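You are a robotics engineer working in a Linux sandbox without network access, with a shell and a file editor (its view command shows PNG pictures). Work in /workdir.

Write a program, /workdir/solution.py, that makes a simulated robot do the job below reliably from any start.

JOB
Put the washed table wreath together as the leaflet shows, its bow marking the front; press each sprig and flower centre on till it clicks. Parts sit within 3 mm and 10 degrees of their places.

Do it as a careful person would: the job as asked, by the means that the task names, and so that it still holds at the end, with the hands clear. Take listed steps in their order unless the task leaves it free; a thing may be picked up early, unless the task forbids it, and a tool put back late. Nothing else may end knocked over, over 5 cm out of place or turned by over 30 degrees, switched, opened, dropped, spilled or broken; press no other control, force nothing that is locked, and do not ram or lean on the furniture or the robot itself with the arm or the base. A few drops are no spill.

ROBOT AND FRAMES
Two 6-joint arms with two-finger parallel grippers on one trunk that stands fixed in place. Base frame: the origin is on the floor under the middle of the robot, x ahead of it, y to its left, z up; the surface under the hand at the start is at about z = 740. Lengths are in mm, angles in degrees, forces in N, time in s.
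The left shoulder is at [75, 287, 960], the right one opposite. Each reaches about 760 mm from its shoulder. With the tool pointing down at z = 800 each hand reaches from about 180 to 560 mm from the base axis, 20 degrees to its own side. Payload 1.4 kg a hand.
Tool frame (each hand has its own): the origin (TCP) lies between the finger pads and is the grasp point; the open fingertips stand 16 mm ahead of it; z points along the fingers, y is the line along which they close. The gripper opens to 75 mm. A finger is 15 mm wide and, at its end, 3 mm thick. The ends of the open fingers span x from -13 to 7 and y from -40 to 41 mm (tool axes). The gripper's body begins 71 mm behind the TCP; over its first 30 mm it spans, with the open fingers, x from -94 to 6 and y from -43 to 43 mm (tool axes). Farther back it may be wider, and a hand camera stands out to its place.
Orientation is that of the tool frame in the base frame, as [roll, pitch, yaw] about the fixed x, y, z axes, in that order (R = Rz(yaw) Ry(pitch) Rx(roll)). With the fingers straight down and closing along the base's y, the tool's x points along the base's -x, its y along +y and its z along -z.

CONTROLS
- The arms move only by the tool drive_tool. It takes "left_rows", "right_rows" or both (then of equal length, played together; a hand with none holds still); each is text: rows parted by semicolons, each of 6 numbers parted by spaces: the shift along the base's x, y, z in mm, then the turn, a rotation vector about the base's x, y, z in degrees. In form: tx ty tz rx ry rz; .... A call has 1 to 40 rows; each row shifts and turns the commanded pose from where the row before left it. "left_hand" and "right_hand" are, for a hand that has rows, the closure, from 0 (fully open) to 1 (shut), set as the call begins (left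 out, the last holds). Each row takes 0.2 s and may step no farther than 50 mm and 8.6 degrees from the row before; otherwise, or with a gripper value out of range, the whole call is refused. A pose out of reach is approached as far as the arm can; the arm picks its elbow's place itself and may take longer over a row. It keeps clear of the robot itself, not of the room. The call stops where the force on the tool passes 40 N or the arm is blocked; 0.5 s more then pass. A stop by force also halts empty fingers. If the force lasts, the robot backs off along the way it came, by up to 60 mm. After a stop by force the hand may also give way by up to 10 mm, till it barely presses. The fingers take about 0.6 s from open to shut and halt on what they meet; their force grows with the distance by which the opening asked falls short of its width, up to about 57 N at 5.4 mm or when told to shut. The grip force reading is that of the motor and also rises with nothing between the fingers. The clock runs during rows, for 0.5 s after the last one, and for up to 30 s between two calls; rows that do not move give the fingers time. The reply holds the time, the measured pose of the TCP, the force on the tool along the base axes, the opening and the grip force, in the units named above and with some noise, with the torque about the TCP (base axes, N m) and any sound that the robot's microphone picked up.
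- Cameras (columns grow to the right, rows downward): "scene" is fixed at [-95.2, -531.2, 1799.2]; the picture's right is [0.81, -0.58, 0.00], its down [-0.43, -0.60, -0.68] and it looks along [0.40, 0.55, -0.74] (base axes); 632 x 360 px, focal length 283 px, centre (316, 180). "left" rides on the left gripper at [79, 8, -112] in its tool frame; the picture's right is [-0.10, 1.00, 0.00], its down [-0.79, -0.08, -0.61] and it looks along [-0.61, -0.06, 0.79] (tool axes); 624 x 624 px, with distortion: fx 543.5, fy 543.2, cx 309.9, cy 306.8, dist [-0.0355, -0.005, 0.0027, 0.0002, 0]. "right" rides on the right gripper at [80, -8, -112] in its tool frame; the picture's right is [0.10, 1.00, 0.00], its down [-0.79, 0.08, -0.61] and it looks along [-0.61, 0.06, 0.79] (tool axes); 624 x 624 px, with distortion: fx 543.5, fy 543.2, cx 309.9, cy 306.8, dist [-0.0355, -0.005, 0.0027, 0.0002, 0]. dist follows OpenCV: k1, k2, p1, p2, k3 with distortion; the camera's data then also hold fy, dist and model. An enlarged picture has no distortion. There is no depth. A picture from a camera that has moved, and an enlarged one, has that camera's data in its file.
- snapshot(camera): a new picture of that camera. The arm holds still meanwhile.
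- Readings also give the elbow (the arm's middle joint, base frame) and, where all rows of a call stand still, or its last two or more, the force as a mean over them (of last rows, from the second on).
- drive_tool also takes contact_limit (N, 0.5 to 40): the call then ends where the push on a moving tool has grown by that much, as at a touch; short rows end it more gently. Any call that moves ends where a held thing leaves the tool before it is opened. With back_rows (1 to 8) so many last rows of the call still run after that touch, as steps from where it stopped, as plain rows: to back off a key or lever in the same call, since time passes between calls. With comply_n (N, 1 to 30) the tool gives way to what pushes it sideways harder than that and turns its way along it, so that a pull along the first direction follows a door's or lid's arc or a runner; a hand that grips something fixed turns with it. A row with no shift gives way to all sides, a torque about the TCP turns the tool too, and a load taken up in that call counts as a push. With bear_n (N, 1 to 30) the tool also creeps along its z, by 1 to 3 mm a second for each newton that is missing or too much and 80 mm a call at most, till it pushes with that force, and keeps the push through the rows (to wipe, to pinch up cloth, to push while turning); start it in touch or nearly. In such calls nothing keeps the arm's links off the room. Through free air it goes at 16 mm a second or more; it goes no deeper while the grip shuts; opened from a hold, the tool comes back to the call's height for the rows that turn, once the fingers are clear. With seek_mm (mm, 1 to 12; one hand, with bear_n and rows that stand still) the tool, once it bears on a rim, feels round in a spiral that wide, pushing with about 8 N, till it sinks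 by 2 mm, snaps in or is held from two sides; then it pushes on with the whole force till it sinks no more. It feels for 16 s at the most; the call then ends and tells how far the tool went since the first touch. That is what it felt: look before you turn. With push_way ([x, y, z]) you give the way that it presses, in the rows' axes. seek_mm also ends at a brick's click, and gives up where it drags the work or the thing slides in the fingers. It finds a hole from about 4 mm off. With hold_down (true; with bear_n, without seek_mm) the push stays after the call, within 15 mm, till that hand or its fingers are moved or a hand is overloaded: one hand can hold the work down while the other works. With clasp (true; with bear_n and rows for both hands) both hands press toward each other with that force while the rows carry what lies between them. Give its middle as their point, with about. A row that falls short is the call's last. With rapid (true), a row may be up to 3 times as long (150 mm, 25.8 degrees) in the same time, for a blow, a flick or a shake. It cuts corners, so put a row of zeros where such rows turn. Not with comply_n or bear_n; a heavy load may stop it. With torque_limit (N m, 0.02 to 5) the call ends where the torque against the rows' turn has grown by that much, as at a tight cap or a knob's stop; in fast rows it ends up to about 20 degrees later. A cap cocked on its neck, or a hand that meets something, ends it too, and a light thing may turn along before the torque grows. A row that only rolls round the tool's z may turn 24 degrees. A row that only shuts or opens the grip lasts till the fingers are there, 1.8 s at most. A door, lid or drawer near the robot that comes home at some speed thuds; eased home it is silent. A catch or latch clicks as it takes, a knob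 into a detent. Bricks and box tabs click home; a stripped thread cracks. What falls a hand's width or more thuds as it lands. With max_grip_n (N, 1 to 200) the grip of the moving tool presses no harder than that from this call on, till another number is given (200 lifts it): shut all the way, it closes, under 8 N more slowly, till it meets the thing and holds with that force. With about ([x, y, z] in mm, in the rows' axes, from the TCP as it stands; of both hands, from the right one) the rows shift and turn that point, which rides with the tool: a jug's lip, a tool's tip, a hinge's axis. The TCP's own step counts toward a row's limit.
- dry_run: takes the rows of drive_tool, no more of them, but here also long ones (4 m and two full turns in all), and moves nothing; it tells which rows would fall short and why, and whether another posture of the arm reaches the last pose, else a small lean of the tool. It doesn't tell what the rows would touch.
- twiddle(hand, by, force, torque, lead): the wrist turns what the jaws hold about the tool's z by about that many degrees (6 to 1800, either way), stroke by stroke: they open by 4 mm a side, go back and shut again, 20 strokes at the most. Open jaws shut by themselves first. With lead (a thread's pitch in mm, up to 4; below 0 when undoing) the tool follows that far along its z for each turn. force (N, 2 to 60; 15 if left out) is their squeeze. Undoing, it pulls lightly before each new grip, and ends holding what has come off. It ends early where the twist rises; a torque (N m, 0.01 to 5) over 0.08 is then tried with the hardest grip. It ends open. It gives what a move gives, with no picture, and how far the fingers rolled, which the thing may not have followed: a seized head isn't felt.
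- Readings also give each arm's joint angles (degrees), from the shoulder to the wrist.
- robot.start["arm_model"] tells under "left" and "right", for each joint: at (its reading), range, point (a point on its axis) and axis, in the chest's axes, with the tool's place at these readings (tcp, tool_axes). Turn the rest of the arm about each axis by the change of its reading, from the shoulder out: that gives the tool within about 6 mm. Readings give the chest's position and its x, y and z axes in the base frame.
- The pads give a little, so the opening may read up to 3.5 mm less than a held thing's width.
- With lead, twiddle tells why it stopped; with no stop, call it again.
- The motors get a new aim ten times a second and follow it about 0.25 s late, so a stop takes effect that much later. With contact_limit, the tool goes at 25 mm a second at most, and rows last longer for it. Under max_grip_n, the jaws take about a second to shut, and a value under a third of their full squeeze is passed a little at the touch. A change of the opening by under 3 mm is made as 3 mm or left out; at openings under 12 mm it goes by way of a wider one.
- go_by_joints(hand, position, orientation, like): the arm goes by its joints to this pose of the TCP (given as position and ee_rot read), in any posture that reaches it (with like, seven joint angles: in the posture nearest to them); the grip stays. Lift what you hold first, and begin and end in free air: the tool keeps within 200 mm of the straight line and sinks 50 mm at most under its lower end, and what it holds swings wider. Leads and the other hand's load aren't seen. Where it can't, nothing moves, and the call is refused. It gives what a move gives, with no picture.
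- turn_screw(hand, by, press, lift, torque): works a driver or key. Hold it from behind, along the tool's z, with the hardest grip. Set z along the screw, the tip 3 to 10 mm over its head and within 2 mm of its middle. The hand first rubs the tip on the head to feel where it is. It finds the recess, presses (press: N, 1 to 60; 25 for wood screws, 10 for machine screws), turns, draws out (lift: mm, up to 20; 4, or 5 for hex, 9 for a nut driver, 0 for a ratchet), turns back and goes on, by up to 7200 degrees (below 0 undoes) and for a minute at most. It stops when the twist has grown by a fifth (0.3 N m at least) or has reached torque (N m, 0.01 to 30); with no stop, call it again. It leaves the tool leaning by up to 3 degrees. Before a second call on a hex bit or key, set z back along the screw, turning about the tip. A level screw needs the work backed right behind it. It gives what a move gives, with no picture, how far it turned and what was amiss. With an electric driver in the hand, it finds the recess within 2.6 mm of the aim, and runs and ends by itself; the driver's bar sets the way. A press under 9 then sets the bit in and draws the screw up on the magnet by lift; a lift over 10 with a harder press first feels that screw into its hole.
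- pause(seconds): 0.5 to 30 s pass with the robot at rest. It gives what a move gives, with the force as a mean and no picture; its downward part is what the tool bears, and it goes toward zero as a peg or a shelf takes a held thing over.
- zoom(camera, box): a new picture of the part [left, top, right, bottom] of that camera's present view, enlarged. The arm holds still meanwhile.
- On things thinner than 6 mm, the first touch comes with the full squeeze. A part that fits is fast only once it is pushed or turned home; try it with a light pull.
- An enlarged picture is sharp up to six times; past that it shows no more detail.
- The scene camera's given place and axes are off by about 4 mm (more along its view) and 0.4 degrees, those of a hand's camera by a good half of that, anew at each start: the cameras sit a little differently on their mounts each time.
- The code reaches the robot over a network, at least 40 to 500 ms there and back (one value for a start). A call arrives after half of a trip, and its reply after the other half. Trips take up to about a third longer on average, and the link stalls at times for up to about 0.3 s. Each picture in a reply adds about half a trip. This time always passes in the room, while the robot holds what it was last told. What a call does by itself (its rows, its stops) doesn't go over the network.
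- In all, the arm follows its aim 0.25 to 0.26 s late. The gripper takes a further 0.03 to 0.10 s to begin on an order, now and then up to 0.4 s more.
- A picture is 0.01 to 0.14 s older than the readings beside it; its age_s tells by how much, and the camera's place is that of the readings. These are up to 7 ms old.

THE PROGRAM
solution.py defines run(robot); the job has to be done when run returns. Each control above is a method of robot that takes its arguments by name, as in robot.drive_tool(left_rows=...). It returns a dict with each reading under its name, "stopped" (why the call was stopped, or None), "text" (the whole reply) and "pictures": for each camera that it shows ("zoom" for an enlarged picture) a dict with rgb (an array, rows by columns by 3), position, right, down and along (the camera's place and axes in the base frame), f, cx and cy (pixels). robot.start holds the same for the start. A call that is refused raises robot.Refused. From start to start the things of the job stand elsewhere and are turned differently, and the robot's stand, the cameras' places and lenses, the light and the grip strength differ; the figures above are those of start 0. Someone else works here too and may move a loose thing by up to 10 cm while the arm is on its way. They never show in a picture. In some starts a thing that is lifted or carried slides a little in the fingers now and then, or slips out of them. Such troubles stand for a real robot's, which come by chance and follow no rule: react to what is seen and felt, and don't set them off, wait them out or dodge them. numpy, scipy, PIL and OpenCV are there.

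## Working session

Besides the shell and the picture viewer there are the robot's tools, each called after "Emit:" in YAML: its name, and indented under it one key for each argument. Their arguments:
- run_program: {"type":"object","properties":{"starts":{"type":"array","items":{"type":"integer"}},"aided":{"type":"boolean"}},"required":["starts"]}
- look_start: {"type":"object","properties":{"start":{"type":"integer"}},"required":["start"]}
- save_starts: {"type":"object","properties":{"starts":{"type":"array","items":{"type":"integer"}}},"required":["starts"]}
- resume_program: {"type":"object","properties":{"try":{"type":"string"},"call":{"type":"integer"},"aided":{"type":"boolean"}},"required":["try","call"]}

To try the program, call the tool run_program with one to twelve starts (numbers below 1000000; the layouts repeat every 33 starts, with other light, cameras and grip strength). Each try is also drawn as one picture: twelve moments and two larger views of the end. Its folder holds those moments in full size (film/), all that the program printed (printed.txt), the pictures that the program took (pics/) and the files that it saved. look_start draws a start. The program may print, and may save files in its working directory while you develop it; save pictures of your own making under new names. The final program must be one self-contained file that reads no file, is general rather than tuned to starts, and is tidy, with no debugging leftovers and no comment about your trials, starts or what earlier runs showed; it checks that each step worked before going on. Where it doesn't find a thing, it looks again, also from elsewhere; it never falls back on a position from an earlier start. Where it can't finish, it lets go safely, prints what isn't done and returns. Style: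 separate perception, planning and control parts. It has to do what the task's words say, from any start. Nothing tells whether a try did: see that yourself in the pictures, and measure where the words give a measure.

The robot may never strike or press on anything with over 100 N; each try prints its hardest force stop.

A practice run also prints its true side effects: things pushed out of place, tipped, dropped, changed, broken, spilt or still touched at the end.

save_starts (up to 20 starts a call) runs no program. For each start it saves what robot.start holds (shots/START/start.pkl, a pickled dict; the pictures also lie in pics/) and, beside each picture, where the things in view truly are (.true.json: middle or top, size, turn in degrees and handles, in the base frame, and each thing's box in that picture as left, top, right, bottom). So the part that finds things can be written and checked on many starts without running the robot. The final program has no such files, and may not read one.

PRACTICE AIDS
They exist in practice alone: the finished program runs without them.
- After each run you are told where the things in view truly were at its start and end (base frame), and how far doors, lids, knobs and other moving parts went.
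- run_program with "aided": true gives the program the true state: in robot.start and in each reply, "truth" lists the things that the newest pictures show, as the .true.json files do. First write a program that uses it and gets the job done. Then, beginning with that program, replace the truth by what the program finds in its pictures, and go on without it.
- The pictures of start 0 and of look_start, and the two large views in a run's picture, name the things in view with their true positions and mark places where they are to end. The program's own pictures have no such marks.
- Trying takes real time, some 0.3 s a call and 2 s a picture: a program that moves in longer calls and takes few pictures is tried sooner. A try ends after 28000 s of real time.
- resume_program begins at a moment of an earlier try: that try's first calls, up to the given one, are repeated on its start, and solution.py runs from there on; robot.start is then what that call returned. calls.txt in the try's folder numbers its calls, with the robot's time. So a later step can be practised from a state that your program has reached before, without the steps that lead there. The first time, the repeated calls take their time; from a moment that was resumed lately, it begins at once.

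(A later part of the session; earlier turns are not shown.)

```bash
cd /workdir && cat src/00_head.py src/80_job.py
```

```text
"""Puts the table wreath together: candle, berry sprigs, leaf sprigs, flowers, flower centres."""

import re
from collections import Counter
from contextlib import suppress
from copy import copy
from dataclasses import dataclass, field
from functools import cached_property, lru_cache, partial
from itertools import product

import cv2
import numpy as np
from scipy.ndimage import map_coordinates
from scipy.optimize import least_squares
from scipy.spatial import cKDTree
from scipy.spatial.transform import Rotation



# ======================================================================================
# THE JOB
# ======================================================================================

class Job:
    def __init__(self, robot):
        self.arms = [Arm(robot.start, hand) for hand in HANDS]
        self.world = World()
        self.driver = Driver(robot, self.arms, self.world)
        self.shunned, self.pressed = [], Counter()

    # ---- getting to know the table

    def find_ring(self):
        """Look round with both hands till the ring shows, and fit its pegs."""
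        for aim in ([440, 50, RING_TOP], [440, 200, RING_TOP], [440, -120, RING_TOP], [580, 50, RING_TOP], [320, 50, RING_TOP]):
            for arm in self.arms:
                target = np.array(aim, float)
                for _ in range(2):
                    joints, cameras = viewpoints(arm, target, (340, 400), self.driver.obstacles(arm), rows=(-110,), gap=40)
                    if not len(joints):
                        break
                    self.driver.go(arm, joints[np.argmin(travel(joints, arm.home) - elevation(cameras, target))])
                    view = self.driver.look(arm)
                    middle, score = spot_ring(view, view.hidden)
                    fit = fit_ring(view, pose(middle), 30, np.arange(0, 90, 3)) if score > 0.4 else None
                    if fit:
                        self.driver.go_home(arm)
                        return pose(apply(fit[0], RING_TOP * Z) * [1, 1, 0], turn(Z, bearing(fit[0][:3, 0])))
                    if score < 0.3:
                        break
                    target = middle + RING_TOP * Z
                self.driver.go_home(arm)
        raise NoWay("the ring wasn't found")

    def pictures_from(self, arm, postures):
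        """A picture from each of the postures that the arm can get to."""
        for joints in postures:
            if self.driver.try_to_go(arm, joints):
                yield self.driver.look(arm)

    def sight_ring(self, ring):
        """See the ring from many sides: that gives its place, its bow, and what is off in each arm.
        Gives None if the sightings don't agree."""
        sightings, votes, gap = [], np.zeros(4), np.inf
        for arm in self.arms:
            whites = []
            for view in self.pictures_from(arm, in_short_order(arm.joints, varied_views(arm, ring, self.driver.obstacles(arm), 7))):
                fit = fit_ring(view, ring) or fit_ring(view, ring, 100, np.arange(-12, 13, 3))
                if fit:
                    sightings.append((arm, view.joints, inverse(view.pose) @ fit[0]))
                    votes += bow_votes(view, fit[0])
                    whites.append(plate_colour(view, fit[0]))
                    ring, gap = calibrate(self.arms, sightings, ring)
            self.driver.go_home(arm)
            if len(whites) < 4:
                return None
            arm.white = np.median(whites, 0)
        return ring @ pose(rotation=turn(Z, 90 * votes.argmax())) if gap < 12 else None

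    def measure_ring(self):
        world = self.world
        for _ in range(3):
            ring = self.find_ring()
            world.middle = ring[:3, 3]
            world.room = room_solids(world.middle, False)
            world.ring = self.sight_ring(ring)
            if world.ring is not None:
                return
        raise NoWay("the ring couldn't be measured")

    def look_over(self, arm, area, most):
        cells = level_cells(area, 25.0, 755.0).reshape(-1, 3)
        self.driver.go_home(self.driver.other(arm))
        return list(self.pictures_from(arm, covering_views(arm, cells, self.driver.obstacles(arm), most)))

    def survey(self):
        """Look over the table on both sides of the ring: the trays, the parts, and what else stands there."""
        world, (x, y, _) = self.world, self.world.middle
        sides = ((y + 130, y + 580), (y - 580, y - 130))
        views = [self.look_over(arm, ((x - 190, x + 290), (low + 15, high - 30)), 8) for arm, (low, high) in zip(self.arms, sides)]
        trays = {hand: find_tray(Evidence(own), ((x - 200, x + 400), side)) for hand, own, side in zip(HANDS, views, sides)}
        world.trays = [tray for tray in trays.values() if tray is not None]
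        world.tray_pegs = [peg for hand, tray in trays.items() if tray is not None for peg in apply(tray, TRAY_PEGS[hand])]
        evidence, area = Evidence(views[0] + views[1]), ((x - 200, x + 400), (y - 580, y + 580))
        world.loose = []
        world.loose = find_parts(evidence.without_ring(world), world.wanted(), area, world)
        world.bare, world.clutter = find_clutter(evidence, area, world)
        world.room, world.surveyed = room_solids(world.middle, True), True

    def search_near(self, spot):
        """Find the parts round a spot anew."""
        world, area = self.world, ((spot[0] - 150, spot[0] + 150), (spot[1] - 150, spot[1] + 150))
        arm = min(self.arms, key=lambda each: norm(each.kinematics.base - spot))
        evidence = Evidence(self.look_over(arm, area, 4))
        world.loose = [part for part in world.loose if np.abs(part.middle - spot)[:2].max() > 140]
        wanted = world.wanted() - Counter(part.kind for part in world.loose)
        world.loose += find_parts(evidence.without_ring(world).without(world.loose), wanted, area, world)

    def find_ring_again(self, tolerance=0.0):
        """Look for the ring round its last place, which is kept if no peg seems farther from it than the tolerance."""
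        x, y = self.world.ring[:2, 3]
        arm = min(self.arms, key=lambda each: (bool(each.held), norm(each.kinematics.base[:2] - [x, y])))
        ring = find_wreath(Evidence(self.look_over(arm, ((x - 130, x + 130), (y - 130, y + 130)), 4)), self.world)
        if ring is None:
            raise NoWay("the ring wasn't found again")
        if norm(apply(ring - self.world.ring, PEGS)).max() > tolerance:
            self.world.ring = ring
        self.world.clutter = [column for column in self.world.clutter if norm((column.low - ring[:3, 3])[:2] + 10) > PLATE_RADIUS + 10]

    def confirm(self, arm, seat):
        """Look whether the seat's part is on it; tells whether all is as it was thought to be."""
        if not looks_empty([self.driver.look(arm)], seat, self.world):
            return True
        self.driver.grip(arm, WIDE_OPEN)
        self.find_ring_again()
        spot = Part(seat.kind, seat.frame(self.world.ring))
        views = list(self.pictures_from(arm, close_views(arm, spot, arm.joints, self.driver.obstacles(arm))))
        if looks_empty(views, seat, self.world):
            seat.filled = seat.clicked = False
            raise Dropped(spot)
        return False

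    # ---- handling one part

    def close_look(self, errand):
        """Look at the part from above and from just over it; tells whether it still lies as was planned for."""
        arm, part, driver = errand.pick.arm, errand.part, self.driver
        over = arm.solve(shifted(part.frame @ errand.pick.hold.tools(errand.pick.spin), RISE * Z))
        views = []
        for joints in close_views(arm, part, over, self.world.solids())[part.family != "sprig":] + [over]:
            driver.go(arm, joints)
            views.append(driver.look(arm))
        part.views = part.views + views[:-2]
        frame, worth = refit(views[-2:], part, self.world, self.world.loose, 9.0)
        if worth < 0.5:
            raise Moved(part)
        before, part.frame = copy(part), frame
        part.views = views[-2:] + (part.views if norm(part.middle - before.middle) < 22 else [])
        return norm(part.middle - before.middle) < 8 and angle_between(part.axis, before.axis) < 20

    def pick_up(self, errand):
        arm, part, driver = errand.pick.arm, errand.part, self.driver
        grips = find_grips(arm, part.frame, [errand.pick.hold], self.world, RISE, part)
        if not grips:
            return False
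        grip = grips[0]
        tool = part.frame @ grip.hold.tools(grip.spin)
        if np.abs(arm.solve(shifted(tool, RISE * Z)) - arm.joints).max() > 12:
            driver.go(arm, arm.solve(shifted(tool, RISE * Z)))
        driver.line(arm, shifted(tool, (RISE - 8) * Z), opening=grip.opening)
        if driver.approach(arm, shifted(tool, 8 * Z)) and driver.land(arm, run_up(arm, tool, tool[:3, 3], 8.0)(8, 0, 6), 0 * Z, np.inf):
            driver.grip(arm, 0)
            if part.fills(arm.width, grip.hold.width):
                self.world.loose.remove(part)
                arm.grasp(part, grip.hold)
                driver.shift(arm, RISE * Z)
                return True
        part.views = []
        self.withdraw(arm, grip.opening, RISE * Z)
        return False

    def withdraw(self, arm, opening, step):
        """Open the fingers a little, move them away, and open them fully."""
        self.driver.grip(arm, opening)
        self.driver.shift(arm, step)
        self.driver.grip(arm, WIDE_OPEN)

    def check_in_hand(self, arm, views, exactly):
        """Measure how the part sits in the fingers; tells whether that is about as was thought."""
        in_hand, worth = locate_held(views, arm, self.world)
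        ends = np.array([0 * Z, arm.held.length * Z])
        steady = norm(apply(in_hand, ends) - apply(arm.in_hand, ends)).max() < 9
        if worth > 0.3 and (exactly or not steady):
            arm.place_in_hand(in_hand)
        return steady or worth <= 0.3

    def hand_over(self, meeting):
        giver, taker, hold, driver = meeting.giver, meeting.taker, meeting.hold, self.driver
        back, part = pose(-BACK_OFF * Z), giver.held
        driver.go(giver, meeting.joints)
        driver.go(taker, taker.solve(part.frame @ hold.tools(meeting.spin) @ back), room=0.0)
        self.check_in_hand(giver, [driver.look(arm) for arm in self.arms], False)
        tool = part.frame @ hold.tools(meeting.spin)
        way = taker.solve(between(tool @ back, tool, 6))
        if taker.margin(way).min() < 0 or ball_gap(*taker.balls(way, hold.width + 18), *giver.balls(giver.joints, giver.width)).min() < -2:
            raise NoWay("a part has slid too far to be passed to the other hand")
        driver.line(taker, tool @ back, opening=hold.width + 18)
        if driver.approach(taker, tool):
            driver.grip(taker, 0)
            if part.fills(taker.width, hold.width) and giver.held:
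                taker.grasp(giver.release(), hold)
        leaver = taker if giver.held else giver
        self.withdraw(leaver, hold.width + 16 if giver.held else giver.hold.width + 16, -BACK_OFF * leaver.tool[:3, 2])
        if giver.held:
            raise NoWay("a part couldn't be passed to the other hand")

    def set_down(self, arm, frame, grip):
        driver, tool = self.driver, frame @ grip.hold.tools(grip.spin)
        driver.go(arm, arm.solve(shifted(tool, RISE * Z)))
        driver.approach(arm, shifted(tool, -1.5 * Z), 5.0)
        self.world.loose.append(Part(arm.release().kind, frame))
        self.withdraw(arm, grip.opening, RISE * Z)

    def let_go(self, arm):
        """Open the fingers just over a spare spot, whatever they hold and however they hold it."""
        spots = np.array(spare_spots(self.world, [arm], 12)).reshape(-1, 1, 3)
        joints = arm.solve(pose(spots + (RISE + 60) * Z, tool_down(*grid(np.arange(-90, 91, 30), (0, 20))))).reshape(-1, 6)
        joints = joints[arm.margin(joints) > 3]
        try:
            if len(joints):
                self.driver.go(arm, joints[np.argmin(strain(arm, joints) - gaps_at(arm, joints, self.world.solids()))])
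                self.driver.approach(arm, shifted(arm.tool, -(RISE + 25) * Z))
        finally:
            arm.release()
            self.withdraw(arm, WIDE_OPEN, RISE * Z)

    def free_hands(self):
        """Raise the hands, set down what they hold, and open them."""
        for arm in self.arms:
            if arm.tool[2, 3] < 870:
                self.driver.shift(arm, min(RISE, 880 - arm.tool[2, 3]) * Z)
        for arm in self.arms:
            if arm.held:
                with suppress(NoWay):
                    self.set_down(arm, *plan_setting_down(arm, self.world))
            if arm.held or 4 < arm.width < WIDE_OPEN - 8:
                self.let_go(arm)
            elif arm.width <= 4:
                self.driver.grip(arm, WIDE_OPEN)

    def put_grip(self, arm, seat):
        grips = seat_grips(arm, seat, self.world, [ActualHold(arm)])
        if not grips:
            raise NoWay(f"the {arm.held.kind} part can't be fitted as it is held")
        return grips[0]

    def take_aim(self, arm, seat, grip):
        """Hold the part over its seat and measure both; tells whether both were about where they should be."""
        driver, helper, world = self.driver, self.driver.other(arm), self.world
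        tool = seat.frame(world.ring) @ grip.hold.tools(grip.spin)
        driver.go(arm, arm.solve(shifted(tool, (seat.depth + HOVER) * Z)))
        views, target = [driver.look(arm)], apply(seat.frame(world.ring), seat.depth * Z)
        for joints in side_views(helper, arm, target, world.solids() + arm.solids(width=WIDE_OPEN) + arm.solids(arm.solve(tool)), world, 2):
            if driver.try_to_go(helper, joints):
                views.append(driver.look(helper, (target + arm.held.frame[:3, 3]) / 2, 200))
        driver.try_to_go(helper, helper.home, winding=True)
        ring, share = locate_ring(views, world, arm)
        if share < 0.27:
            self.find_ring_again()
            return False
        level = pose(rotation=turn(Z, bearing(ring[:3, 0])))
        world.ring = shifted(level, (apply(ring, seat.spot + seat.depth * Z) - apply(level, seat.spot)) * [1, 1, 0])
        return self.check_in_hand(arm, views, True)

    def engage(self, arm, seat, tool):
        """Lower the part onto its seat, trying spots round the aim; tells whether it slid all the way on."""
        driver, search, inset = self.driver, Search(1.3, 1.5), 5.0
        entered = shifted(tool, (seat.depth - inset) * Z)
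        mouth = apply(entered, arm.in_hand[:3, 3])

        def offset():
            return arm.held.frame[:3, 3] - mouth
        if not driver.approach(arm, shifted(entered, 14 * Z)):
            return False
        for _ in range(6):
            aim = search.best()
            ramp = run_up(arm, shifted(entered, aim), mouth + aim, 14.0)
            if not driver.land(arm, ramp(14, inset + 2, 6), arm.in_hand[:3, 3], 0.9):
                return False
            search.missed(offset())
            driver.follow(arm, ramp(inset + 2, 0, 5)[1:])
            if offset()[2] < inset / 2:
                driver.line(arm, shifted(arm.tool, (inset - seat.depth - offset()[2]) * Z), 2.5)
                if offset()[2] < inset - seat.depth + 3.8:
                    return True
                driver.shift(arm, (seat.depth + 2) * Z, 4.0)
        return False

    def fit_on(self, arm, seat):
        for _ in range(5):
            grip = self.put_grip(arm, seat)
            if self.take_aim(arm, seat, grip):
                self.driver.clicked = False
                if self.engage(arm, seat, seat.frame(self.world.ring) @ ActualHold(arm).tools(grip.spin)):
                    arm.release()
                    self.withdraw(arm, grip.opening, (seat.depth + HOVER) * Z)
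                    seat.filled, seat.clicked = True, seat.clicks and self.driver.clicked
                    self.confirm(arm, seat)
                    return
                self.driver.shift(arm, (seat.spot[2] + seat.depth + HOVER - arm.held.frame[2, 3]) * Z)
        raise NoWay(f"a {seat.kind} part didn't go on")

    def press_home(self, seat):
        """Press on the part's top with the shut fingertips, harder and harder till it clicks.
        A part jams if it is pressed off its middle, so later tries aim a little nearer and farther."""
        driver, grips = self.driver, plan_presses(seat, self.arms, self.world)
        if not grips:
            raise NoWay(f"no way found to press a {seat.kind} part home")
        grip, farther = grips[self.pressed[seat] // 3 % len(grips)], (0, -4, 4)[self.pressed[seat] % 3]
        self.pressed[seat] += 1
        arm, tool = grip.arm, seat.frame(self.world.ring) @ grip.hold.tools(grip.spin)
        tool = shifted(tool, farther * heading(bearing(tool[:3, 3] - arm.kinematics.base)))
        tip = np.insert(grip.hold.point, 1, 0)
        top = apply(tool, tip) - OVER_TOP * Z
        driver.go_home(driver.other(arm))
        driver.grip(arm, 0)
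        driver.go(arm, arm.solve(shifted(tool, PRESS_RISE * Z)))
        if not self.confirm(arm, seat):
            return
        driver.clicked, ramp = False, run_up(arm, tool, top, 12.0)
        if driver.approach(arm, shifted(tool, 12 * Z)) and driver.land(arm, ramp(12, 2, 6), tip, 1.5):
            driver.follow(arm, ramp(2, -OVER_TOP, 4)[1:])
            posture = driver.servos[arm].goal
            driver.bear_down(arm, posture, top, 2)
            for force in (16, 21, 26, 30) if apply(arm.tool, tip)[2] > top[2] - 7 else ():
                if not driver.bear_down(arm, posture, top, force) or driver.clicked:
                    break
            driver.bear_down(arm, posture, top, 0)
        driver.line(arm, shifted(tool, PRESS_RISE * Z))
        driver.grip(arm, WIDE_OPEN)
        seat.clicked = driver.clicked

    def run_errand(self, errand):
        if not self.close_look(errand) or not self.pick_up(errand):
            return
        for meeting in errand.meetings:
            self.hand_over(meeting)
        arm = errand.put.arm
        if errand.seat:
            self.fit_on(arm, errand.seat)
        else:
            grips = find_grips(arm, errand.spot, [ActualHold(arm)], self.world, RISE, slacks=(12,))
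            self.set_down(arm, *((errand.spot, grips[0]) if grips else plan_setting_down(arm, self.world)))

    def advance(self, seats):
        """Do the next thing toward finishing these seats."""
        for seat in seats:
            if seat.filled:
                return self.press_home(seat)
        parts = [part for part in self.world.loose if any(seat.kind == part.kind for seat in seats)]
        if not parts:
            raise NoWay(f"a {seats[0].kind} part wasn't found")
        errand = plan_errand(parts, seats, self.arms, self.world, self.shunned)
        self.shunned.append((errand.part, errand.pick.arm.hand, errand.pick.hold))
        self.run_errand(errand)

    def take_stock(self, trouble):
        """After a setback: empty the hands, and look again at what may have changed."""
        self.free_hands()
        if isinstance(trouble, Moved) or not self.world.complete:
            with suppress(NoWay):
                self.find_ring_again(8.0)
        if isinstance(trouble, Dropped):
            self.search_near(trouble.part.middle)
        if isinstance(trouble, Moved) or not self.world.complete:
            self.survey()

    def work(self):
        for arm in self.arms:
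            self.driver.go_home(arm)
        self.measure_ring()
        self.survey()
        trouble = None
        for step in self.world.steps:
            for _ in range(8 * len(step) + 12):
                seats = [seat for seat in step if not seat.done]
                try:
                    if trouble:
                        self.take_stock(trouble)
                        trouble = None
                    if seats:
                        self.advance(seats)
                except NoWay as setback:
                    trouble = setback
            if not all(seat.done for seat in step):
                raise trouble or NoWay("it took too many tries")

    def finish(self):
        """Leave both hands empty and clear, and tell what isn't done."""
        with suppress(NoWay):
            self.free_hands()
        for arm in self.arms:
            with suppress(NoWay):
                self.driver.go_home(arm)
        lacking = Counter((seat.kind, seat.filled) for step in self.world.steps for seat in step if not seat.done)
        for (kind, filled), count in lacking.items():
            print(f"Not done: {count} x {NAMES[kind]} not {'pressed home' if filled else 'fitted'}.")


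def run(robot):
    job = Job(robot)
    try:
        job.work()
    except Exception as trouble:
        print(f"Stopped: {trouble}.")
    job.finish()
```

```bash
cd /workdir && python3 /tmp/sumr.py 022 2>&1 | cut -c1-200 | tail -n +91 | head -80
```

```text
    look False [-7.3 13.8 0.7] [-1.3 1.3 1.2] tilt 90
== 022_start51
190 t418 berry [693.6 285.4 755.9] ly l h36p-75a13 c8 o41 [] l c5 STAGE
    set_down 209 [335.1 -146.7 755.5] [0. 1. 0.]
257 t565 berry [357. 387.8 759.2] ly l h22p90a8 c5 o41 [] l c2 STAGE
    set_down 276 [356.7 -94.6 755.5] [-0.7 -0.7 0.]
410 t898 leaf [593.1 421.9 758.3] ly l h49p-45a8 c4 o41 ['h22p-120a8', 'h49p15a8'] l c3 
    inhand 436 0.52 False [0.6 -2.4 1.4] tilt 96 -> [1.5 7. -3.4] tilt 96 [2.3 -2.1 11.2] 4.2
    inhand 448 0.71 True [-3.8 4.5 7.1] tilt 2 -> [-2. 2.4 6.1] tilt 2 [-3.7 -0.5 2.] 2.4
    engage 471 False  n22 ]f10 [0.7 -2.3 17.1]f11 [0.8 -2.2 16.8]f9 [0.4 -2.4 16.3]f13
    inhand 480 0.66 True [-2.4 1.6 6.7] tilt 5 -> [-3.1 2.3 2.1] tilt 5 [1.5 0.2 4.4] 0.7
    engage 494 True [ n13 4]f2 [-1.8 -0.5 13.4]f-0 [-2.2 -1.5 6.8]f1 [-2.0 -1.7 2.5]f5
509 t1100 leaf [543.5 269.3 758.4] ly l h36p-75a13 c4 o47 [] l c5 STAGE
    set_down 526 [335.1 -146.7 755.5] [0. 1. 0.]
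599 t1298 pink [515.8 -276.8 758.2] up r h-2p0a16 c0 o63 [] r c3 
    aim 615 True (3, 1) (3, 0.41) dseat [-0.7 -0.3]
776 t1660 centre [406.1 -450.6 747.7] up r h5p30a16 c2 o33 [] r c11 
    engage 806 True [ n12 0.2]f2 [-1.2 -2.1 11.3]f1 [0.2 -1.8 4.6]f-0 [0.8 -1.8 1.6]f2
== 022_start52
239 t534 berry [605.6 396.7 759.9] ly l h36p120a8L15 c2 o53 [] l c4 STAGE
    set_down 256 [325.3 -26.1 755.5] [0.7 0.7 0.]
480 t1072 pink [517.5 -147.8 758.4] up r h-1p10a16 c0 o63 [] r c4 
    engage 509 True [ n11 18.6]f-1 [0.6 1.8 16.5]f-1 [0.6 0.5 11.8]f-0 [0.7 0.7 3.3]f1
561 t1260 pink [592.6 -240.3 758.6] up r h3p20a16 c3 o63 [] r c4 STAGE
    set_down 575 [346.9 -4.6 740.] [0. 0. 1.]
604 t1362 centre [449.9 -221.2 751.] up r h5p20a16 c1 o33 [] r c10 
    aim 620 True (4, 1) (3, 0.39) dseat [-0.4 0.1]
== 022_start53
   survey 130 {'candle': 1, 'berry': 4, 'leaf': 4, 'purple': 2, 'pink': 2, 'centre': 4} trays 2 room 233
156 t390 berry [521.3 294.5 774.8] up l h49p15a8 c0 o47 [] l c3 
    aim 175 True (1, 0) (3, 0.36) dseat [-0. 0.8]
246 t570 berry [360.6 418. 758.9] ly l h49p90a8 c4 o41 ['h22p-120a8', 'h49p15a8'] l c3 
    press 309 False True l p10 c11 [1.2]f4 [-2.7]f16 [-3.6]f22 [-5.8]f26 [-10.1]f29 [3.8]f-2
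    press 323 False True l p10 c11 [1.3]f5 [-2.8]f16 [-3.8]f22 [-6.1]f26 [-9.7]f28 [2.9]f-1
334 t738 berry [732.3 313.8 755.5] ly l h36p137a13L-15 c5 o53 [] l c5 STAGE
    set_down 350 [369.5 -120.9 755.5] [0.7 -0.7 0.]
399 t892 leaf [540.5 356.1 759.4] ly l h22p-75a8 c0 o47 ['h49p15a8'] r c3 
    engage 439 True [ n10  11.8]f2 [0.5 -1.9 15.1]f1 [0.2 -1.3 7.2]f1 [0.1 -0.6 0.2]f1
676 t1474 purple [585. -267.3 758.1] up r h0p45a16 c3 o63 [] r c18 
    XX 685 run_errand NoWay the purple part can't be fitted as it is held
    set_down 691 [367.3 -294.9 749.] [0. 0. 1.]
691 t1512 purple [367.3 -294.9 753.] up l h0p45a16 c9 o57 [] l c8 
    pick 697 False w 74.9 False
697 t1531 purple [362.1 -298.2 749.1] up r h2p0a16 c3 o63 [] r c3 STAGE
    XX 702 close_look Moved a purple part is no longer where it was seen
   REFIND 712 [0. 0.] 0.0
   survey 739 {'purple': 1, 'centre': 4} trays 2 room 237
739 t1624 purple [366.4 -365.6 748.1] up r h2p0a16 c2 o63 [] r c3 STAGE
    ! winding 739 right 2 [13. 13. 13. 13. 13. 186.5]
    set_down 753 [341.1 -152.4 740.] [0. 0. 1.]
== 022_start54
557 t1183 pink [615.4 -238. 757.7] up r h3p30a16 c3 o63 [] r c4 STAGE
    set_down 571 [364.4 -1.1 740.] [0. 0. 1.]
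670 t1426 centre [517.9 -330.3 748.] up r h6p45a16 c3 o33 [] r c15 
    engage 698 True [ n10 6.7]f1 [-2.1 -0.3 11.0]f0 [-1.0 0.0 6.3]f1 [-0.3 -0.2 1.4]f2
714 t1512 centre [491.6 -287. 750.9] up r h6p38a16 c11 o33 [] r c3 STAGE
    set_down 728 [364.4 -1.1 740.] [0. 0. 1.]
== 022_start55
232 t511 berry [397.1 253.9 760.2] ly l h22p105a8 c4 o41 ['h49p30a8'] r c3 
    pick 239 False w 75.0 False
481 t1024 purple [501. -334.1 757.9] up r h-1p10a16 c0 o63 [] r c3 
    engage 510 True [ n12 ]f0 [-1.7 -0.5 17.8]f3 [-1.7 -0.6 10.2]f0 [-1.7 -0.7 -0.5]f3
658 t1403 centre [568.9 -441.6 748.4] up r h5p20a16 c1 o33 [] r c10 
    engage 685 True [ n10 8 7.7]f2 [-1.3 1.1 11.0]f-0 [0.4 1.0 5.5]f1 [0.6 -0.3 1.2]f2
== 022_start69
69 t150 candle [402.2 -93.2 796.4] up l h64p30a6 c1 o65 [] l c4 
    engage 97 True [- n10 13.5]f0 [1.1 0.2 14.0]f-1 [1.4 -0.4 7.6]f0 [-0.2 0.3 -0.4]f0
291 t616 leaf [477. 505.5 773.4] up l h49p15a8 c0 o47 [] l c3 
    look False [7.7 8.3 -12.6] [4.4 2.2 0.7] tilt 90
334 t707 leaf [580.4 511.2 760.5] ly l h22p-90a8 c2 o47 ['h49p30a8'] r c3 
    engage 373 True [ n10 .1]f4 [1.0 -0.6 12.8]f-1 [1.3 -0.9 7.2]f-0 [1.6 -1.1 -0.7]f2
441 t930 leaf [631.2 426.6 759.9] ly l h49p120a8 c9 o41 ['h22p150a8', 'h49p0a8'] l c3 
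    pick 447 False w 74.8 False
447 t945 leaf [633.6 427.4 759.] ly l h36p120a13L30 c7 o62 [] l c7 STAGE
    set_down 463 [496.3 -23.1 755.5] [0.7 0.7 0.]
463 t998 leaf [517.9 -1.5 755.5] ly r h22p135a8 c0 o47 ['h49p0a8'] l c3 
    look False [-10.3 -7.7 -2.4] [-1.8 -0.8 -1.9] tilt 90
566 t1211 pink [613. -205.6 757.8] up r h0p45a16 c3 o63 [] r c14 
    XX 575 run_errand NoWay the pink part can't be fitted as it is held
    set_down 581 [395.9 -230.1 749.] [0. 0. 1.]
```

```bash
cd /workdir && cat src/70_control.py; cat dev.py
```

```text
# ======================================================================================
# CONTROL: all calls to the robot
# ======================================================================================

class Servo:
    """The command that one arm has been given. Each joint trails it by its friction, so it is led by that much."""

    DRAG = np.array([0.4, 0.7, 0.45, 0.25, 0.35, 0.35])
    PLAY = np.array([0.15, 0, 0, 0, 0, 0])

    def __init__(self, arm):
        self.arm = arm
        self.restart()

    def restart(self):
        self.goal, self.lead = self.arm.joints.copy(), np.zeros(6)
        self.aim = self.arm.kinematics.forward(self.goal + self.arm.play)

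    def resume(self, aims):
        """After a touch, the command lies on the rows' line, as far along as the tool got."""
        way = np.concatenate([between(first, second, 12) for first, second in zip(aims, aims[1:])])
        self.goal = self.arm.joints.copy()
        self.aim = way[norm(way[:, :3, 3] - self.arm.kinematics.forward(self.goal)[:3, 3]).argmin()]

    def row(self, joints):
        self.lead = np.clip(self.lead + 3 * (joints - self.goal), -self.DRAG, self.DRAG)
        self.arm.play = np.clip(self.arm.play + joints - self.goal, -self.PLAY, self.PLAY)
        self.goal = joints
        wanted = self.arm.kinematics.forward(joints + self.lead)
        step = np.r_[wanted[:3, 3] - self.aim[:3, 3], to_rotvec(wanted[:3, :3] @ self.aim[:3, :3].T)]
        step = np.round(step / max(1.0, norm(step[:3]) / 49, norm(step[3:]) / 8.4), 1)
        self.aim = pose(self.aim[:3, 3] + step[:3], from_rotvec(step[3:]) @ self.aim[:3, :3])
        return " ".join(f"{value:.1f}" for value in step), self.aim

    @property
    def error(self):
        """How far the tool is from where it is wanted: in millimetres, a degree counting as five."""
        wanted, tool = self.arm.tool_at(self.goal), self.arm.tool
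        return max(norm(wanted[:3, 3] - tool[:3, 3]), 5 * norm(to_rotvec(wanted[:3, :3] @ tool[:3, :3].T)))

    def learn(self, gain):
        """The arm has come to rest in free air: the command is taken to be off by a share of what the arm is."""
        self.aim = self.arm.kinematics.forward(self.goal + self.lead + gain * (self.arm.joints - self.goal))


class Driver:
    def __init__(self, robot, arms, world):
        self.robot, self.arms, self.world = robot, arms, world
        self.servos = {arm: Servo(arm) for arm in arms}
        self.lens = {arm: View(robot.start["pictures"][arm.hand]) for arm in arms}
        self.clicked = False

    def other(self, arm):
        return self.arms[1 - self.arms.index(arm)]

    def obstacles(self, arm):
        return self.world.solids() + self.other(arm).solids()

    def drive(self, arm, rows, opening=None, **options):
        if opening is not None:
            options[arm.hand + "_hand"] = float(np.clip(1 - opening / WIDE_OPEN, 0, 1))
        reply = self.robot.drive_tool(**{arm.hand + "_rows": ";".join(rows)}, **options)
        for sound in re.findall("snap|pop", str(reply.get("heard", ""))):
            self.clicked = sound == "snap"
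        for each in self.arms:
            each.take_in(reply)
        return reply

    def follow(self, arm, path, opening=None, **options):
        """Drive through the postures, one for each row. Tells whether the arm got through."""
        servo, through = self.servos[arm], True
        for first in range(0, len(path), 40):
            before = servo.aim
            rows, aims = zip(*[servo.row(joints) for joints in path[first:first + 40]])
            try:
                reply = self.drive(arm, rows, opening, **options)
            except self.robot.Refused as refusal:
                servo.resume((before, before))
                raise NoWay(f"a move was refused: {refusal}") from refusal
            if reply["stopped"] or "out of reach" in reply["text"]:
                servo.resume((before,) + aims) if "on the row's line" in reply["text"] else servo.restart()
                through = False
                break
        for each in self.arms:
            if each.held and not each.held.fills(each.width + 2):
                raise Dropped(each.release())
        return through

    def glide(self, arm, stations, pace=1.0):
        """Postures for a smooth run through the stations, starting and ending slowly."""
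        fine = [self.servos[arm].goal[None]]
        for station in stations:
            fine.append(joint_line(fine[-1][-1], station, 1.0))
        fine = np.vstack(fine)
        tools = arm.tool_at(fine)
        shift = norm(np.diff(tools[:, :3, 3], axis=0))
        swing = norm(to_rotvec(tools[1:, :3, :3] @ np.swapaxes(tools[:-1, :3, :3], 1, 2)))
        effort = np.r_[0, np.cumsum(np.max([shift / 34, swing / 6.2, np.abs(np.diff(fine, axis=0)).max(1) / 6.5], 0) / pace)]
        steps = np.ones(int(np.ceil(effort[-1])) + 3)
        steps[:2], steps[-2:] = steps[:2] * (0.35, 0.7), steps[-2:] * (0.6, 0.25)
        marks = np.cumsum(steps) / steps.sum() * effort[-1]
        return np.stack([np.interp(marks, effort, column) for column in fine.T], -1)

    def try_to_go(self, arm, goal, within=40.0, room=TRAVEL_GAP - 1, winding=False):
        """Move through free air to a posture, if the other arm leaves room for it; tells whether the tool got within so many mm."""
        other, servo = self.other(arm).solids(), self.servos[arm]
        if gaps_at(arm, goal[None], other)[0] <= room:
            return False
        passage = Passage(arm, goal, self.world.groups() + [other])
        route = passage.plain_route() or (winding and passage.winding_route())
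        if not route or not self.follow(arm, np.vstack([self.glide(arm, route, 0.75 if arm.held or len(route) > 3 else 1.0), goal])):
            return False
        servo.learn(np.clip(servo.error / 16, 0.3, 0.9))
        return servo.error < within

    def go(self, arm, goal, room=TRAVEL_GAP - 1):
        """Move to a posture; the other arm makes way if it has to and is empty."""
        other = self.other(arm)
        outward = np.array([-1.0, 0, 0, 0, 0, 0]) * other.kinematics.signs * np.sign(-other.kinematics.base[1])
        for swing in (0, 30, 50, 50):
            if self.try_to_go(arm, goal, 16.0, room, winding=swing > 0):
                return
            if not other.held and travel(other.joints, other.home + swing * outward) > 4:
                self.try_to_go(other, other.home + swing * outward, winding=True)
        raise NoWay(f"the {arm.hand} arm didn't get where it was sent")

    def go_home(self, arm):
        if travel(arm.joints, arm.home) > 4:
            self.go(arm, arm.home)

    def line(self, arm, tool, step=8.0, **options):
        """Move the tool straight to a pose. Tells whether it got through."""
        start = arm.tool_at(self.servos[arm].goal)
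        swing = norm(to_rotvec(tool[:3, :3] @ start[:3, :3].T))
        path = arm.solve(between(start, tool, int(np.ceil(max(norm(tool[:3, 3] - start[:3, 3]) / step, swing / 3, 1)))))
        reachable = np.cumprod(arm.margin(path) > 0).sum()
        return bool(reachable) and self.follow(arm, path[:reachable], **options) and reachable == len(path)

    def approach(self, arm, tool, step=6.0):
        """Move straight to a pose, but stop at anything that is in the way."""
        return self.line(arm, tool, step, contact_limit=24)

    def shift(self, arm, step, pace=8.0):
        return self.line(arm, shifted(arm.tool_at(self.servos[arm].goal), step), pace)

    def land(self, arm, ramp, point, within):
        """Back up to the start of a ramp of postures and come down it, so that no joint sticks; do so again if
        a point (tool frame) ends farther aside than this. Tells whether nothing was in the way."""
        servo = self.servos[arm]
        for _ in range(3):
            if not self.follow(arm, np.vstack([(servo.goal + ramp[0]) / 2, ramp[0], ramp])) or servo.error > 14.0:
                return False
            servo.learn(0.6)
            if norm(apply(arm.tool - arm.tool_at(ramp[-1]), point)[:2]) < within:
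                break
        return True

    def bear_down(self, arm, posture, point, force):
        """From a posture, push straight down at a point with this force. Tells whether the arm got through."""
        lean = force * arm.yielding(posture, point)
        loaded = posture + lean * min(1.0, 12.5 / max(np.abs(lean).max(), 1.0))
        limits = arm.kinematics.limits + np.array([3, -3])
        return self.follow(arm, joint_line(self.servos[arm].goal, np.clip(loaded, *limits.T), 1.5))

    def grip(self, arm, opening):
        self.drive(arm, ["0 0 0 0 0 0"], opening)

    def look(self, arm, target=None, span=0.0):
        """A picture from the hand's camera; with a target, enlarged to show that many millimetres around it."""
        if target is None:
            reply = self.robot.snapshot(camera=arm.hand)
        else:
            lens = self.lens[arm]
            lens.pose = arm.tool @ arm.mount
            half = np.clip(span * lens.scale(target) / 2, 52, lens.size.min() / 2)
            middle = np.clip(lens.project(target), half, lens.size - half)
            reply = self.robot.zoom(camera=arm.hand, box=[int(value) for value in np.r_[middle - half, middle + half]])
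        view = View(next(iter(reply["pictures"].values())))
        view.arm, view.joints = arm, arm.kinematics.inverse(view.stated @ inverse(arm.stated_mount)) - arm.play
        view.pose = arm.tool_at(view.joints) @ arm.mount
        view.hidden = gripper_mask(view, arm.tool_at(view.joints), arm.width)
        return view


# ---- development hooks (not part of the final program)
import pickle, time, traceback
np.set_printoptions(precision=1, suppress=True, linewidth=200)
DEV = dict(views=[], calls=[], notes=[])
def note(*a):
    line = ' '.join(str(x) for x in a); DEV['notes'].append(line); open('notes.txt', 'a').write(line + '\n')
class Spy:
    def __init__(s, robot): s.robot = robot; s.start = robot.start; s.Refused = robot.Refused; s.n = 0; s.truth = robot.start.get('truth'); DEV['spy'] = s
    def __getattr__(s, name):
        def call(**kw):
            r = getattr(s.robot, name)(**kw); s.n += 1; s.last = r; DEV['time'] = r.get('time_s', DEV.get('time', 0))
            if r.get('truth'): s.truth = r['truth']
            ex = {k: v for k, v in r.items() if k not in ('stopped', 'text', 'time_s', 'truth', 'pictures', 'stops so far', 'head pan, tilt') and not k.startswith(('left_', 'right_', 'chest')) and 'joints allow' not in k}
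            if name == 'drive_tool' and (ex or r['stopped']) and ex != {'heard': 'snap'}: note('      ! call', s.n, [f.name for f in traceback.extract_stack()[-7:-2] if f.name not in ('w', 'follow', 'drive')], str(ex or r['stopped'])[:330])
            DEV['calls'].append((s.n, name, {k: v for k, v in r.items() if k not in ('pictures', 'truth', 'text')}))
            return r
        return call
_look = Driver.look
def look(self, arm, *a, **k):
    v = _look(self, arm, *a, **k)
    pic = dict(next(iter(self.robot.last['pictures'].values()))); pic['rgb'] = cv2.imencode('.png', np.ascontiguousarray(pic['rgb']))[1]
    who = [f.name for f in traceback.extract_stack()[:-1] if f.name not in ('w', 'pictures_from', '<listcomp>', 'look_over')][-1]
    DEV['views'].append(dict(n=self.robot.n, who=who, hand=arm.hand, pic=pic, pose=v.pose, joints=v.joints, truth=self.robot.last.get('truth'), seat=DEV.get('seat'),
        arms={x.hand: dict(tool=x.tool, joints=x.joints, width=x.width, held=x.held and x.held.kind, in_hand=x.in_hand, hold=x.hold and (x.hold.width, x.hold.height, x.hold.pitch, x.hold.point, x.hold.cost, x.hold.lean)) for x in self.arms}, ring=self.world.ring,
        loose=[(p.kind, p.frame) for p in self.world.loose], filled=[[s.filled for s in st] for st in self.world.steps]))
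    return v
Driver.look = look
def hs(h): return f"h{h.height:.0f}p{h.pitch}a{h.point[1]:.0f}" + (f"L{h.lean}" if h.lean else "")
def wrap(cls, name, before=None, after=None):
    f = getattr(cls, name) if cls else globals()[name]
    def w(*a, **k):
        b = before(*a, **k) if before else None
        try: r = f(*a, **k)
        except NoWay as e:
            if not getattr(e, 'told', 0): note('   XX', DEV['spy'].n, name, type(e).__name__, e); e.told = 1
            raise
        if after: after(r, b, *a, **k)
        return r
    setattr(cls, name, w) if cls else globals().__setitem__(name, w)
def true_near(p):
    T = [t for t in (DEV['spy'].truth or []) if 'size' in t]
    if not T: return ''
    t = min(T, key=lambda t: norm(t['centre'] - p.middle)); return f"est-true {p.middle - t['centre'] - DEV.get('off', 0)} tilt {t['tilt']}"
def after_ring(r, b, job):
    T = [t for t in (DEV['spy'].truth or []) if t['name'] == 'wreath ring']
    if T: DEV['off'] = np.r_[job.world.ring[:2, 3] - T[0]['centre'][:2], 0]
    note('ring', job.world.ring[:2, 3], round(bearing(job.world.ring[:3, 0]), 1), 'off', DEV.get('off'))
wrap(Job, 'measure_ring', after=after_ring)
wrap(Job, 'survey', after=lambda r, b, job, *a: note('survey', DEV['spy'].n, dict(Counter(p.kind for p in job.world.loose)), 'trays', len(job.world.trays), 'room', len(job.world.clutter)))
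wrap(None, 'plan_errand', after=lambda e, b, *a, **k: note('ERRAND', DEV['spy'].n, f"t{DEV['time']:.0f}", e.part.kind, e.part.middle, 'up' if e.part.upright else 'ly', e.pick.arm.hand[0], hs(e.pick.hold), f"c{e.pick.cost:.0f} o{e.pick.opening}", [hs(m.hold) for m in e.meetings], e.put.arm.hand[0], f"c{e.put.cost:.0f}", 'STAGE' if e.seat is None else ''))
wrap(Job, 'close_look', before=lambda job, e: e.part.middle, after=lambda r, b, job, e: note('   look', r, e.part.middle - b, true_near(e.part)))
wrap(Job, 'pick_up', after=lambda r, b, job, e: note('   pick', DEV['spy'].n, r, 'w', e.pick.arm.width, r and (e.pick.arm.in_hand[:3, 3] - inverse(e.pick.hold.tools(0.))[:3, 3])))
wrap(Job, 'hand_over', after=lambda r, b, job, m: note('   handed', DEV['spy'].n, 'w', m.taker.width, m.taker.in_hand[:3, 3] - inverse(m.hold.tools(0.))[:3, 3]))
wrap(None, 'locate_held', after=lambda r, b, *a: DEV.update(worth=r[1]))
wrap(Job, 'check_in_hand', before=lambda job, arm, *v: (arm.in_hand, true_near(arm.held)), after=lambda r, b, job, arm, *v: note('   inhand', DEV['spy'].n, round(DEV['worth'], 2), r, b[1], '->', true_near(arm.held), arm.in_hand[:3, 3] - b[0][:3, 3], round(angle_between(arm.in_hand[:3, 2], b[0][:3, 2]), 1)))
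def before_aim(job, arm, seat, g): DEV['seat'] = [(i, st.index(seat)) for i, st in enumerate(job.world.steps) if seat in st][0]; return seat.frame(job.world.ring)[:3, 3]
wrap(None, 'locate_ring', after=lambda r, b, v, *a: DEV.update(share=(len(v), round(float(r[1]), 2))))
wrap(Job, 'take_aim', before=before_aim, after=lambda r, b, job, arm, seat, g: note('   aim', DEV['spy'].n, r, DEV['seat'], DEV['share'], 'dseat', seat.frame(job.world.ring)[:2, 3] - b[:2]))
wrap(Job, 'find_ring_again', before=lambda job, *a: job.world.ring, after=lambda r, b, job, *a: note('REFIND', DEV['spy'].n, (job.world.ring - b)[:2, 3], round(bearing(job.world.ring[:3, 0]) - bearing(b[:3, 0]), 1)))
wrap(Job, 'free_hands')
def guard(job, seats):
    if sum('XX' in n for n in DEV['notes']) > 12 or DEV['time'] > 3000 or max(job.pressed.values(), default=0) > 7: raise SystemError('dev guard')
wrap(Job, 'advance', before=guard)
wrap(Job, 'confirm', after=lambda r, b, job, arm, seat: r or note('   XX confirm', DEV['spy'].n, seat.kind))
wrap(None, 'calibrate', after=lambda r, b, *a: DEV.update(gap=round(r[1], 1)))
wrap(Job, 'sight_ring', after=lambda r, b, *a: note('sight', r is not None, DEV.get('gap')))
wrap(Job, 'let_go', after=lambda r, b, job, arm: note('   XX let_go', DEV['spy'].n, arm.tool[:3, 3]))
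wrap(Job, 'take_stock')
def track(job, arm, seat, *a): DEV['track'] = (seat.frame(job.world.ring)[:3, 3], [], arm)
def track_press(job, seat): DEV['track'] = (apply(seat.frame(job.world.ring), SHAPES[FAMILY[seat.kind]][-1][1] * Z), [], None)
_follow = Driver.follow
def follow(self, arm, *a, **k):
    r = _follow(self, arm, *a, **k); t = DEV.get('track'); DEV.setdefault('errs', []).append((self.robot.n, arm.hand, self.servos[arm].goal - arm.joints))
    if t and (t[2] is None or t[2] is arm):
        at = (arm.held.frame[:3, 3] if arm.held else apply(arm.tool, [6, 0, 16])) - t[0]
        t[1].append(f"[{at[0]:.1f} {at[1]:.1f} {at[2]:.1f}]f{arm.force[2]:.0f}" + ('*' if 'snap' in str(self.robot.last.get('heard')) else '') + ('' if r else '!'))
    return r
Driver.follow = follow
wrap(Job, 'engage', before=track, after=lambda r, b, job, arm, seat, *a: note('   engage', DEV['spy'].n, r, *DEV.pop('track')[1][1:]))
wrap(None, 'plan_presses', after=lambda r, b, seat, *a: DEV.update(pg=r and (lambda g: f"{g.arm.hand[0]} p{g.hold.pitch} c{g.cost:.0f}")(r[DEV['job'].pressed[seat] // 3 % len(r)])))
wrap(Job, 'press_home', before=track_press, after=lambda r, b, job, seat: note('   press', DEV['spy'].n, seat.clicked, seat.filled, DEV['pg'], *DEV.pop('track')[1][-7:-1]))
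wrap(Job, 'run_errand')
wrap(Job, 'set_down', after=lambda r, b, job, arm, f, g: note('   set_down', DEV['spy'].n, f[:3, 3], f[:3, 2]))
wrap(Job, 'search_near', after=lambda r, b, job, spot: note('search', DEV['spy'].n, spot, dict(Counter(p.kind for p in job.world.loose)), 'missing', dict(job.world.wanted() - Counter(p.kind for p in job.world.loose))))
_work = Job.work
def work(self):
    try: _work(self)
    except NoWay: raise
    except Exception: note(traceback.format_exc()[-900:]); print('EXC', traceback.format_exc()[-200:]); raise
Job.work = work
wrap(Passage, 'winding_route', after=lambda r, b, p: note('      ! winding', DEV['spy'].n, p.arm.hand, r and len(r), p.tightest.min(0)))
_init = Job.__init__
def init(self, robot): _init(self, robot); DEV['job'] = self
Job.__init__ = init
_run = run
def run(robot):
    t, w0 = time.process_time(), time.time()
    try: _run(Spy(robot))
    except Exception: note(traceback.format_exc()[-600:]); print('EXC', traceback.format_exc()[-120:])
    finally:
        job = DEV.pop('job'); st = dict(robot.start); spy = DEV.pop('spy'); DEV.pop('track', 0)
        DEV.update(start=st, cal={a.hand: a.errors for a in job.arms}, white={a.hand: a.white for a in job.arms}, ring=job.world.ring)
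        pickle.dump(DEV, open('log.pkl', 'wb')); print('cpu', round(time.process_time() - t), 'wall', round(time.time() - w0), 'views', len(DEV['views']), 'calls', spy.n, [sum(s.done for s in st) for st in job.world.steps])
```

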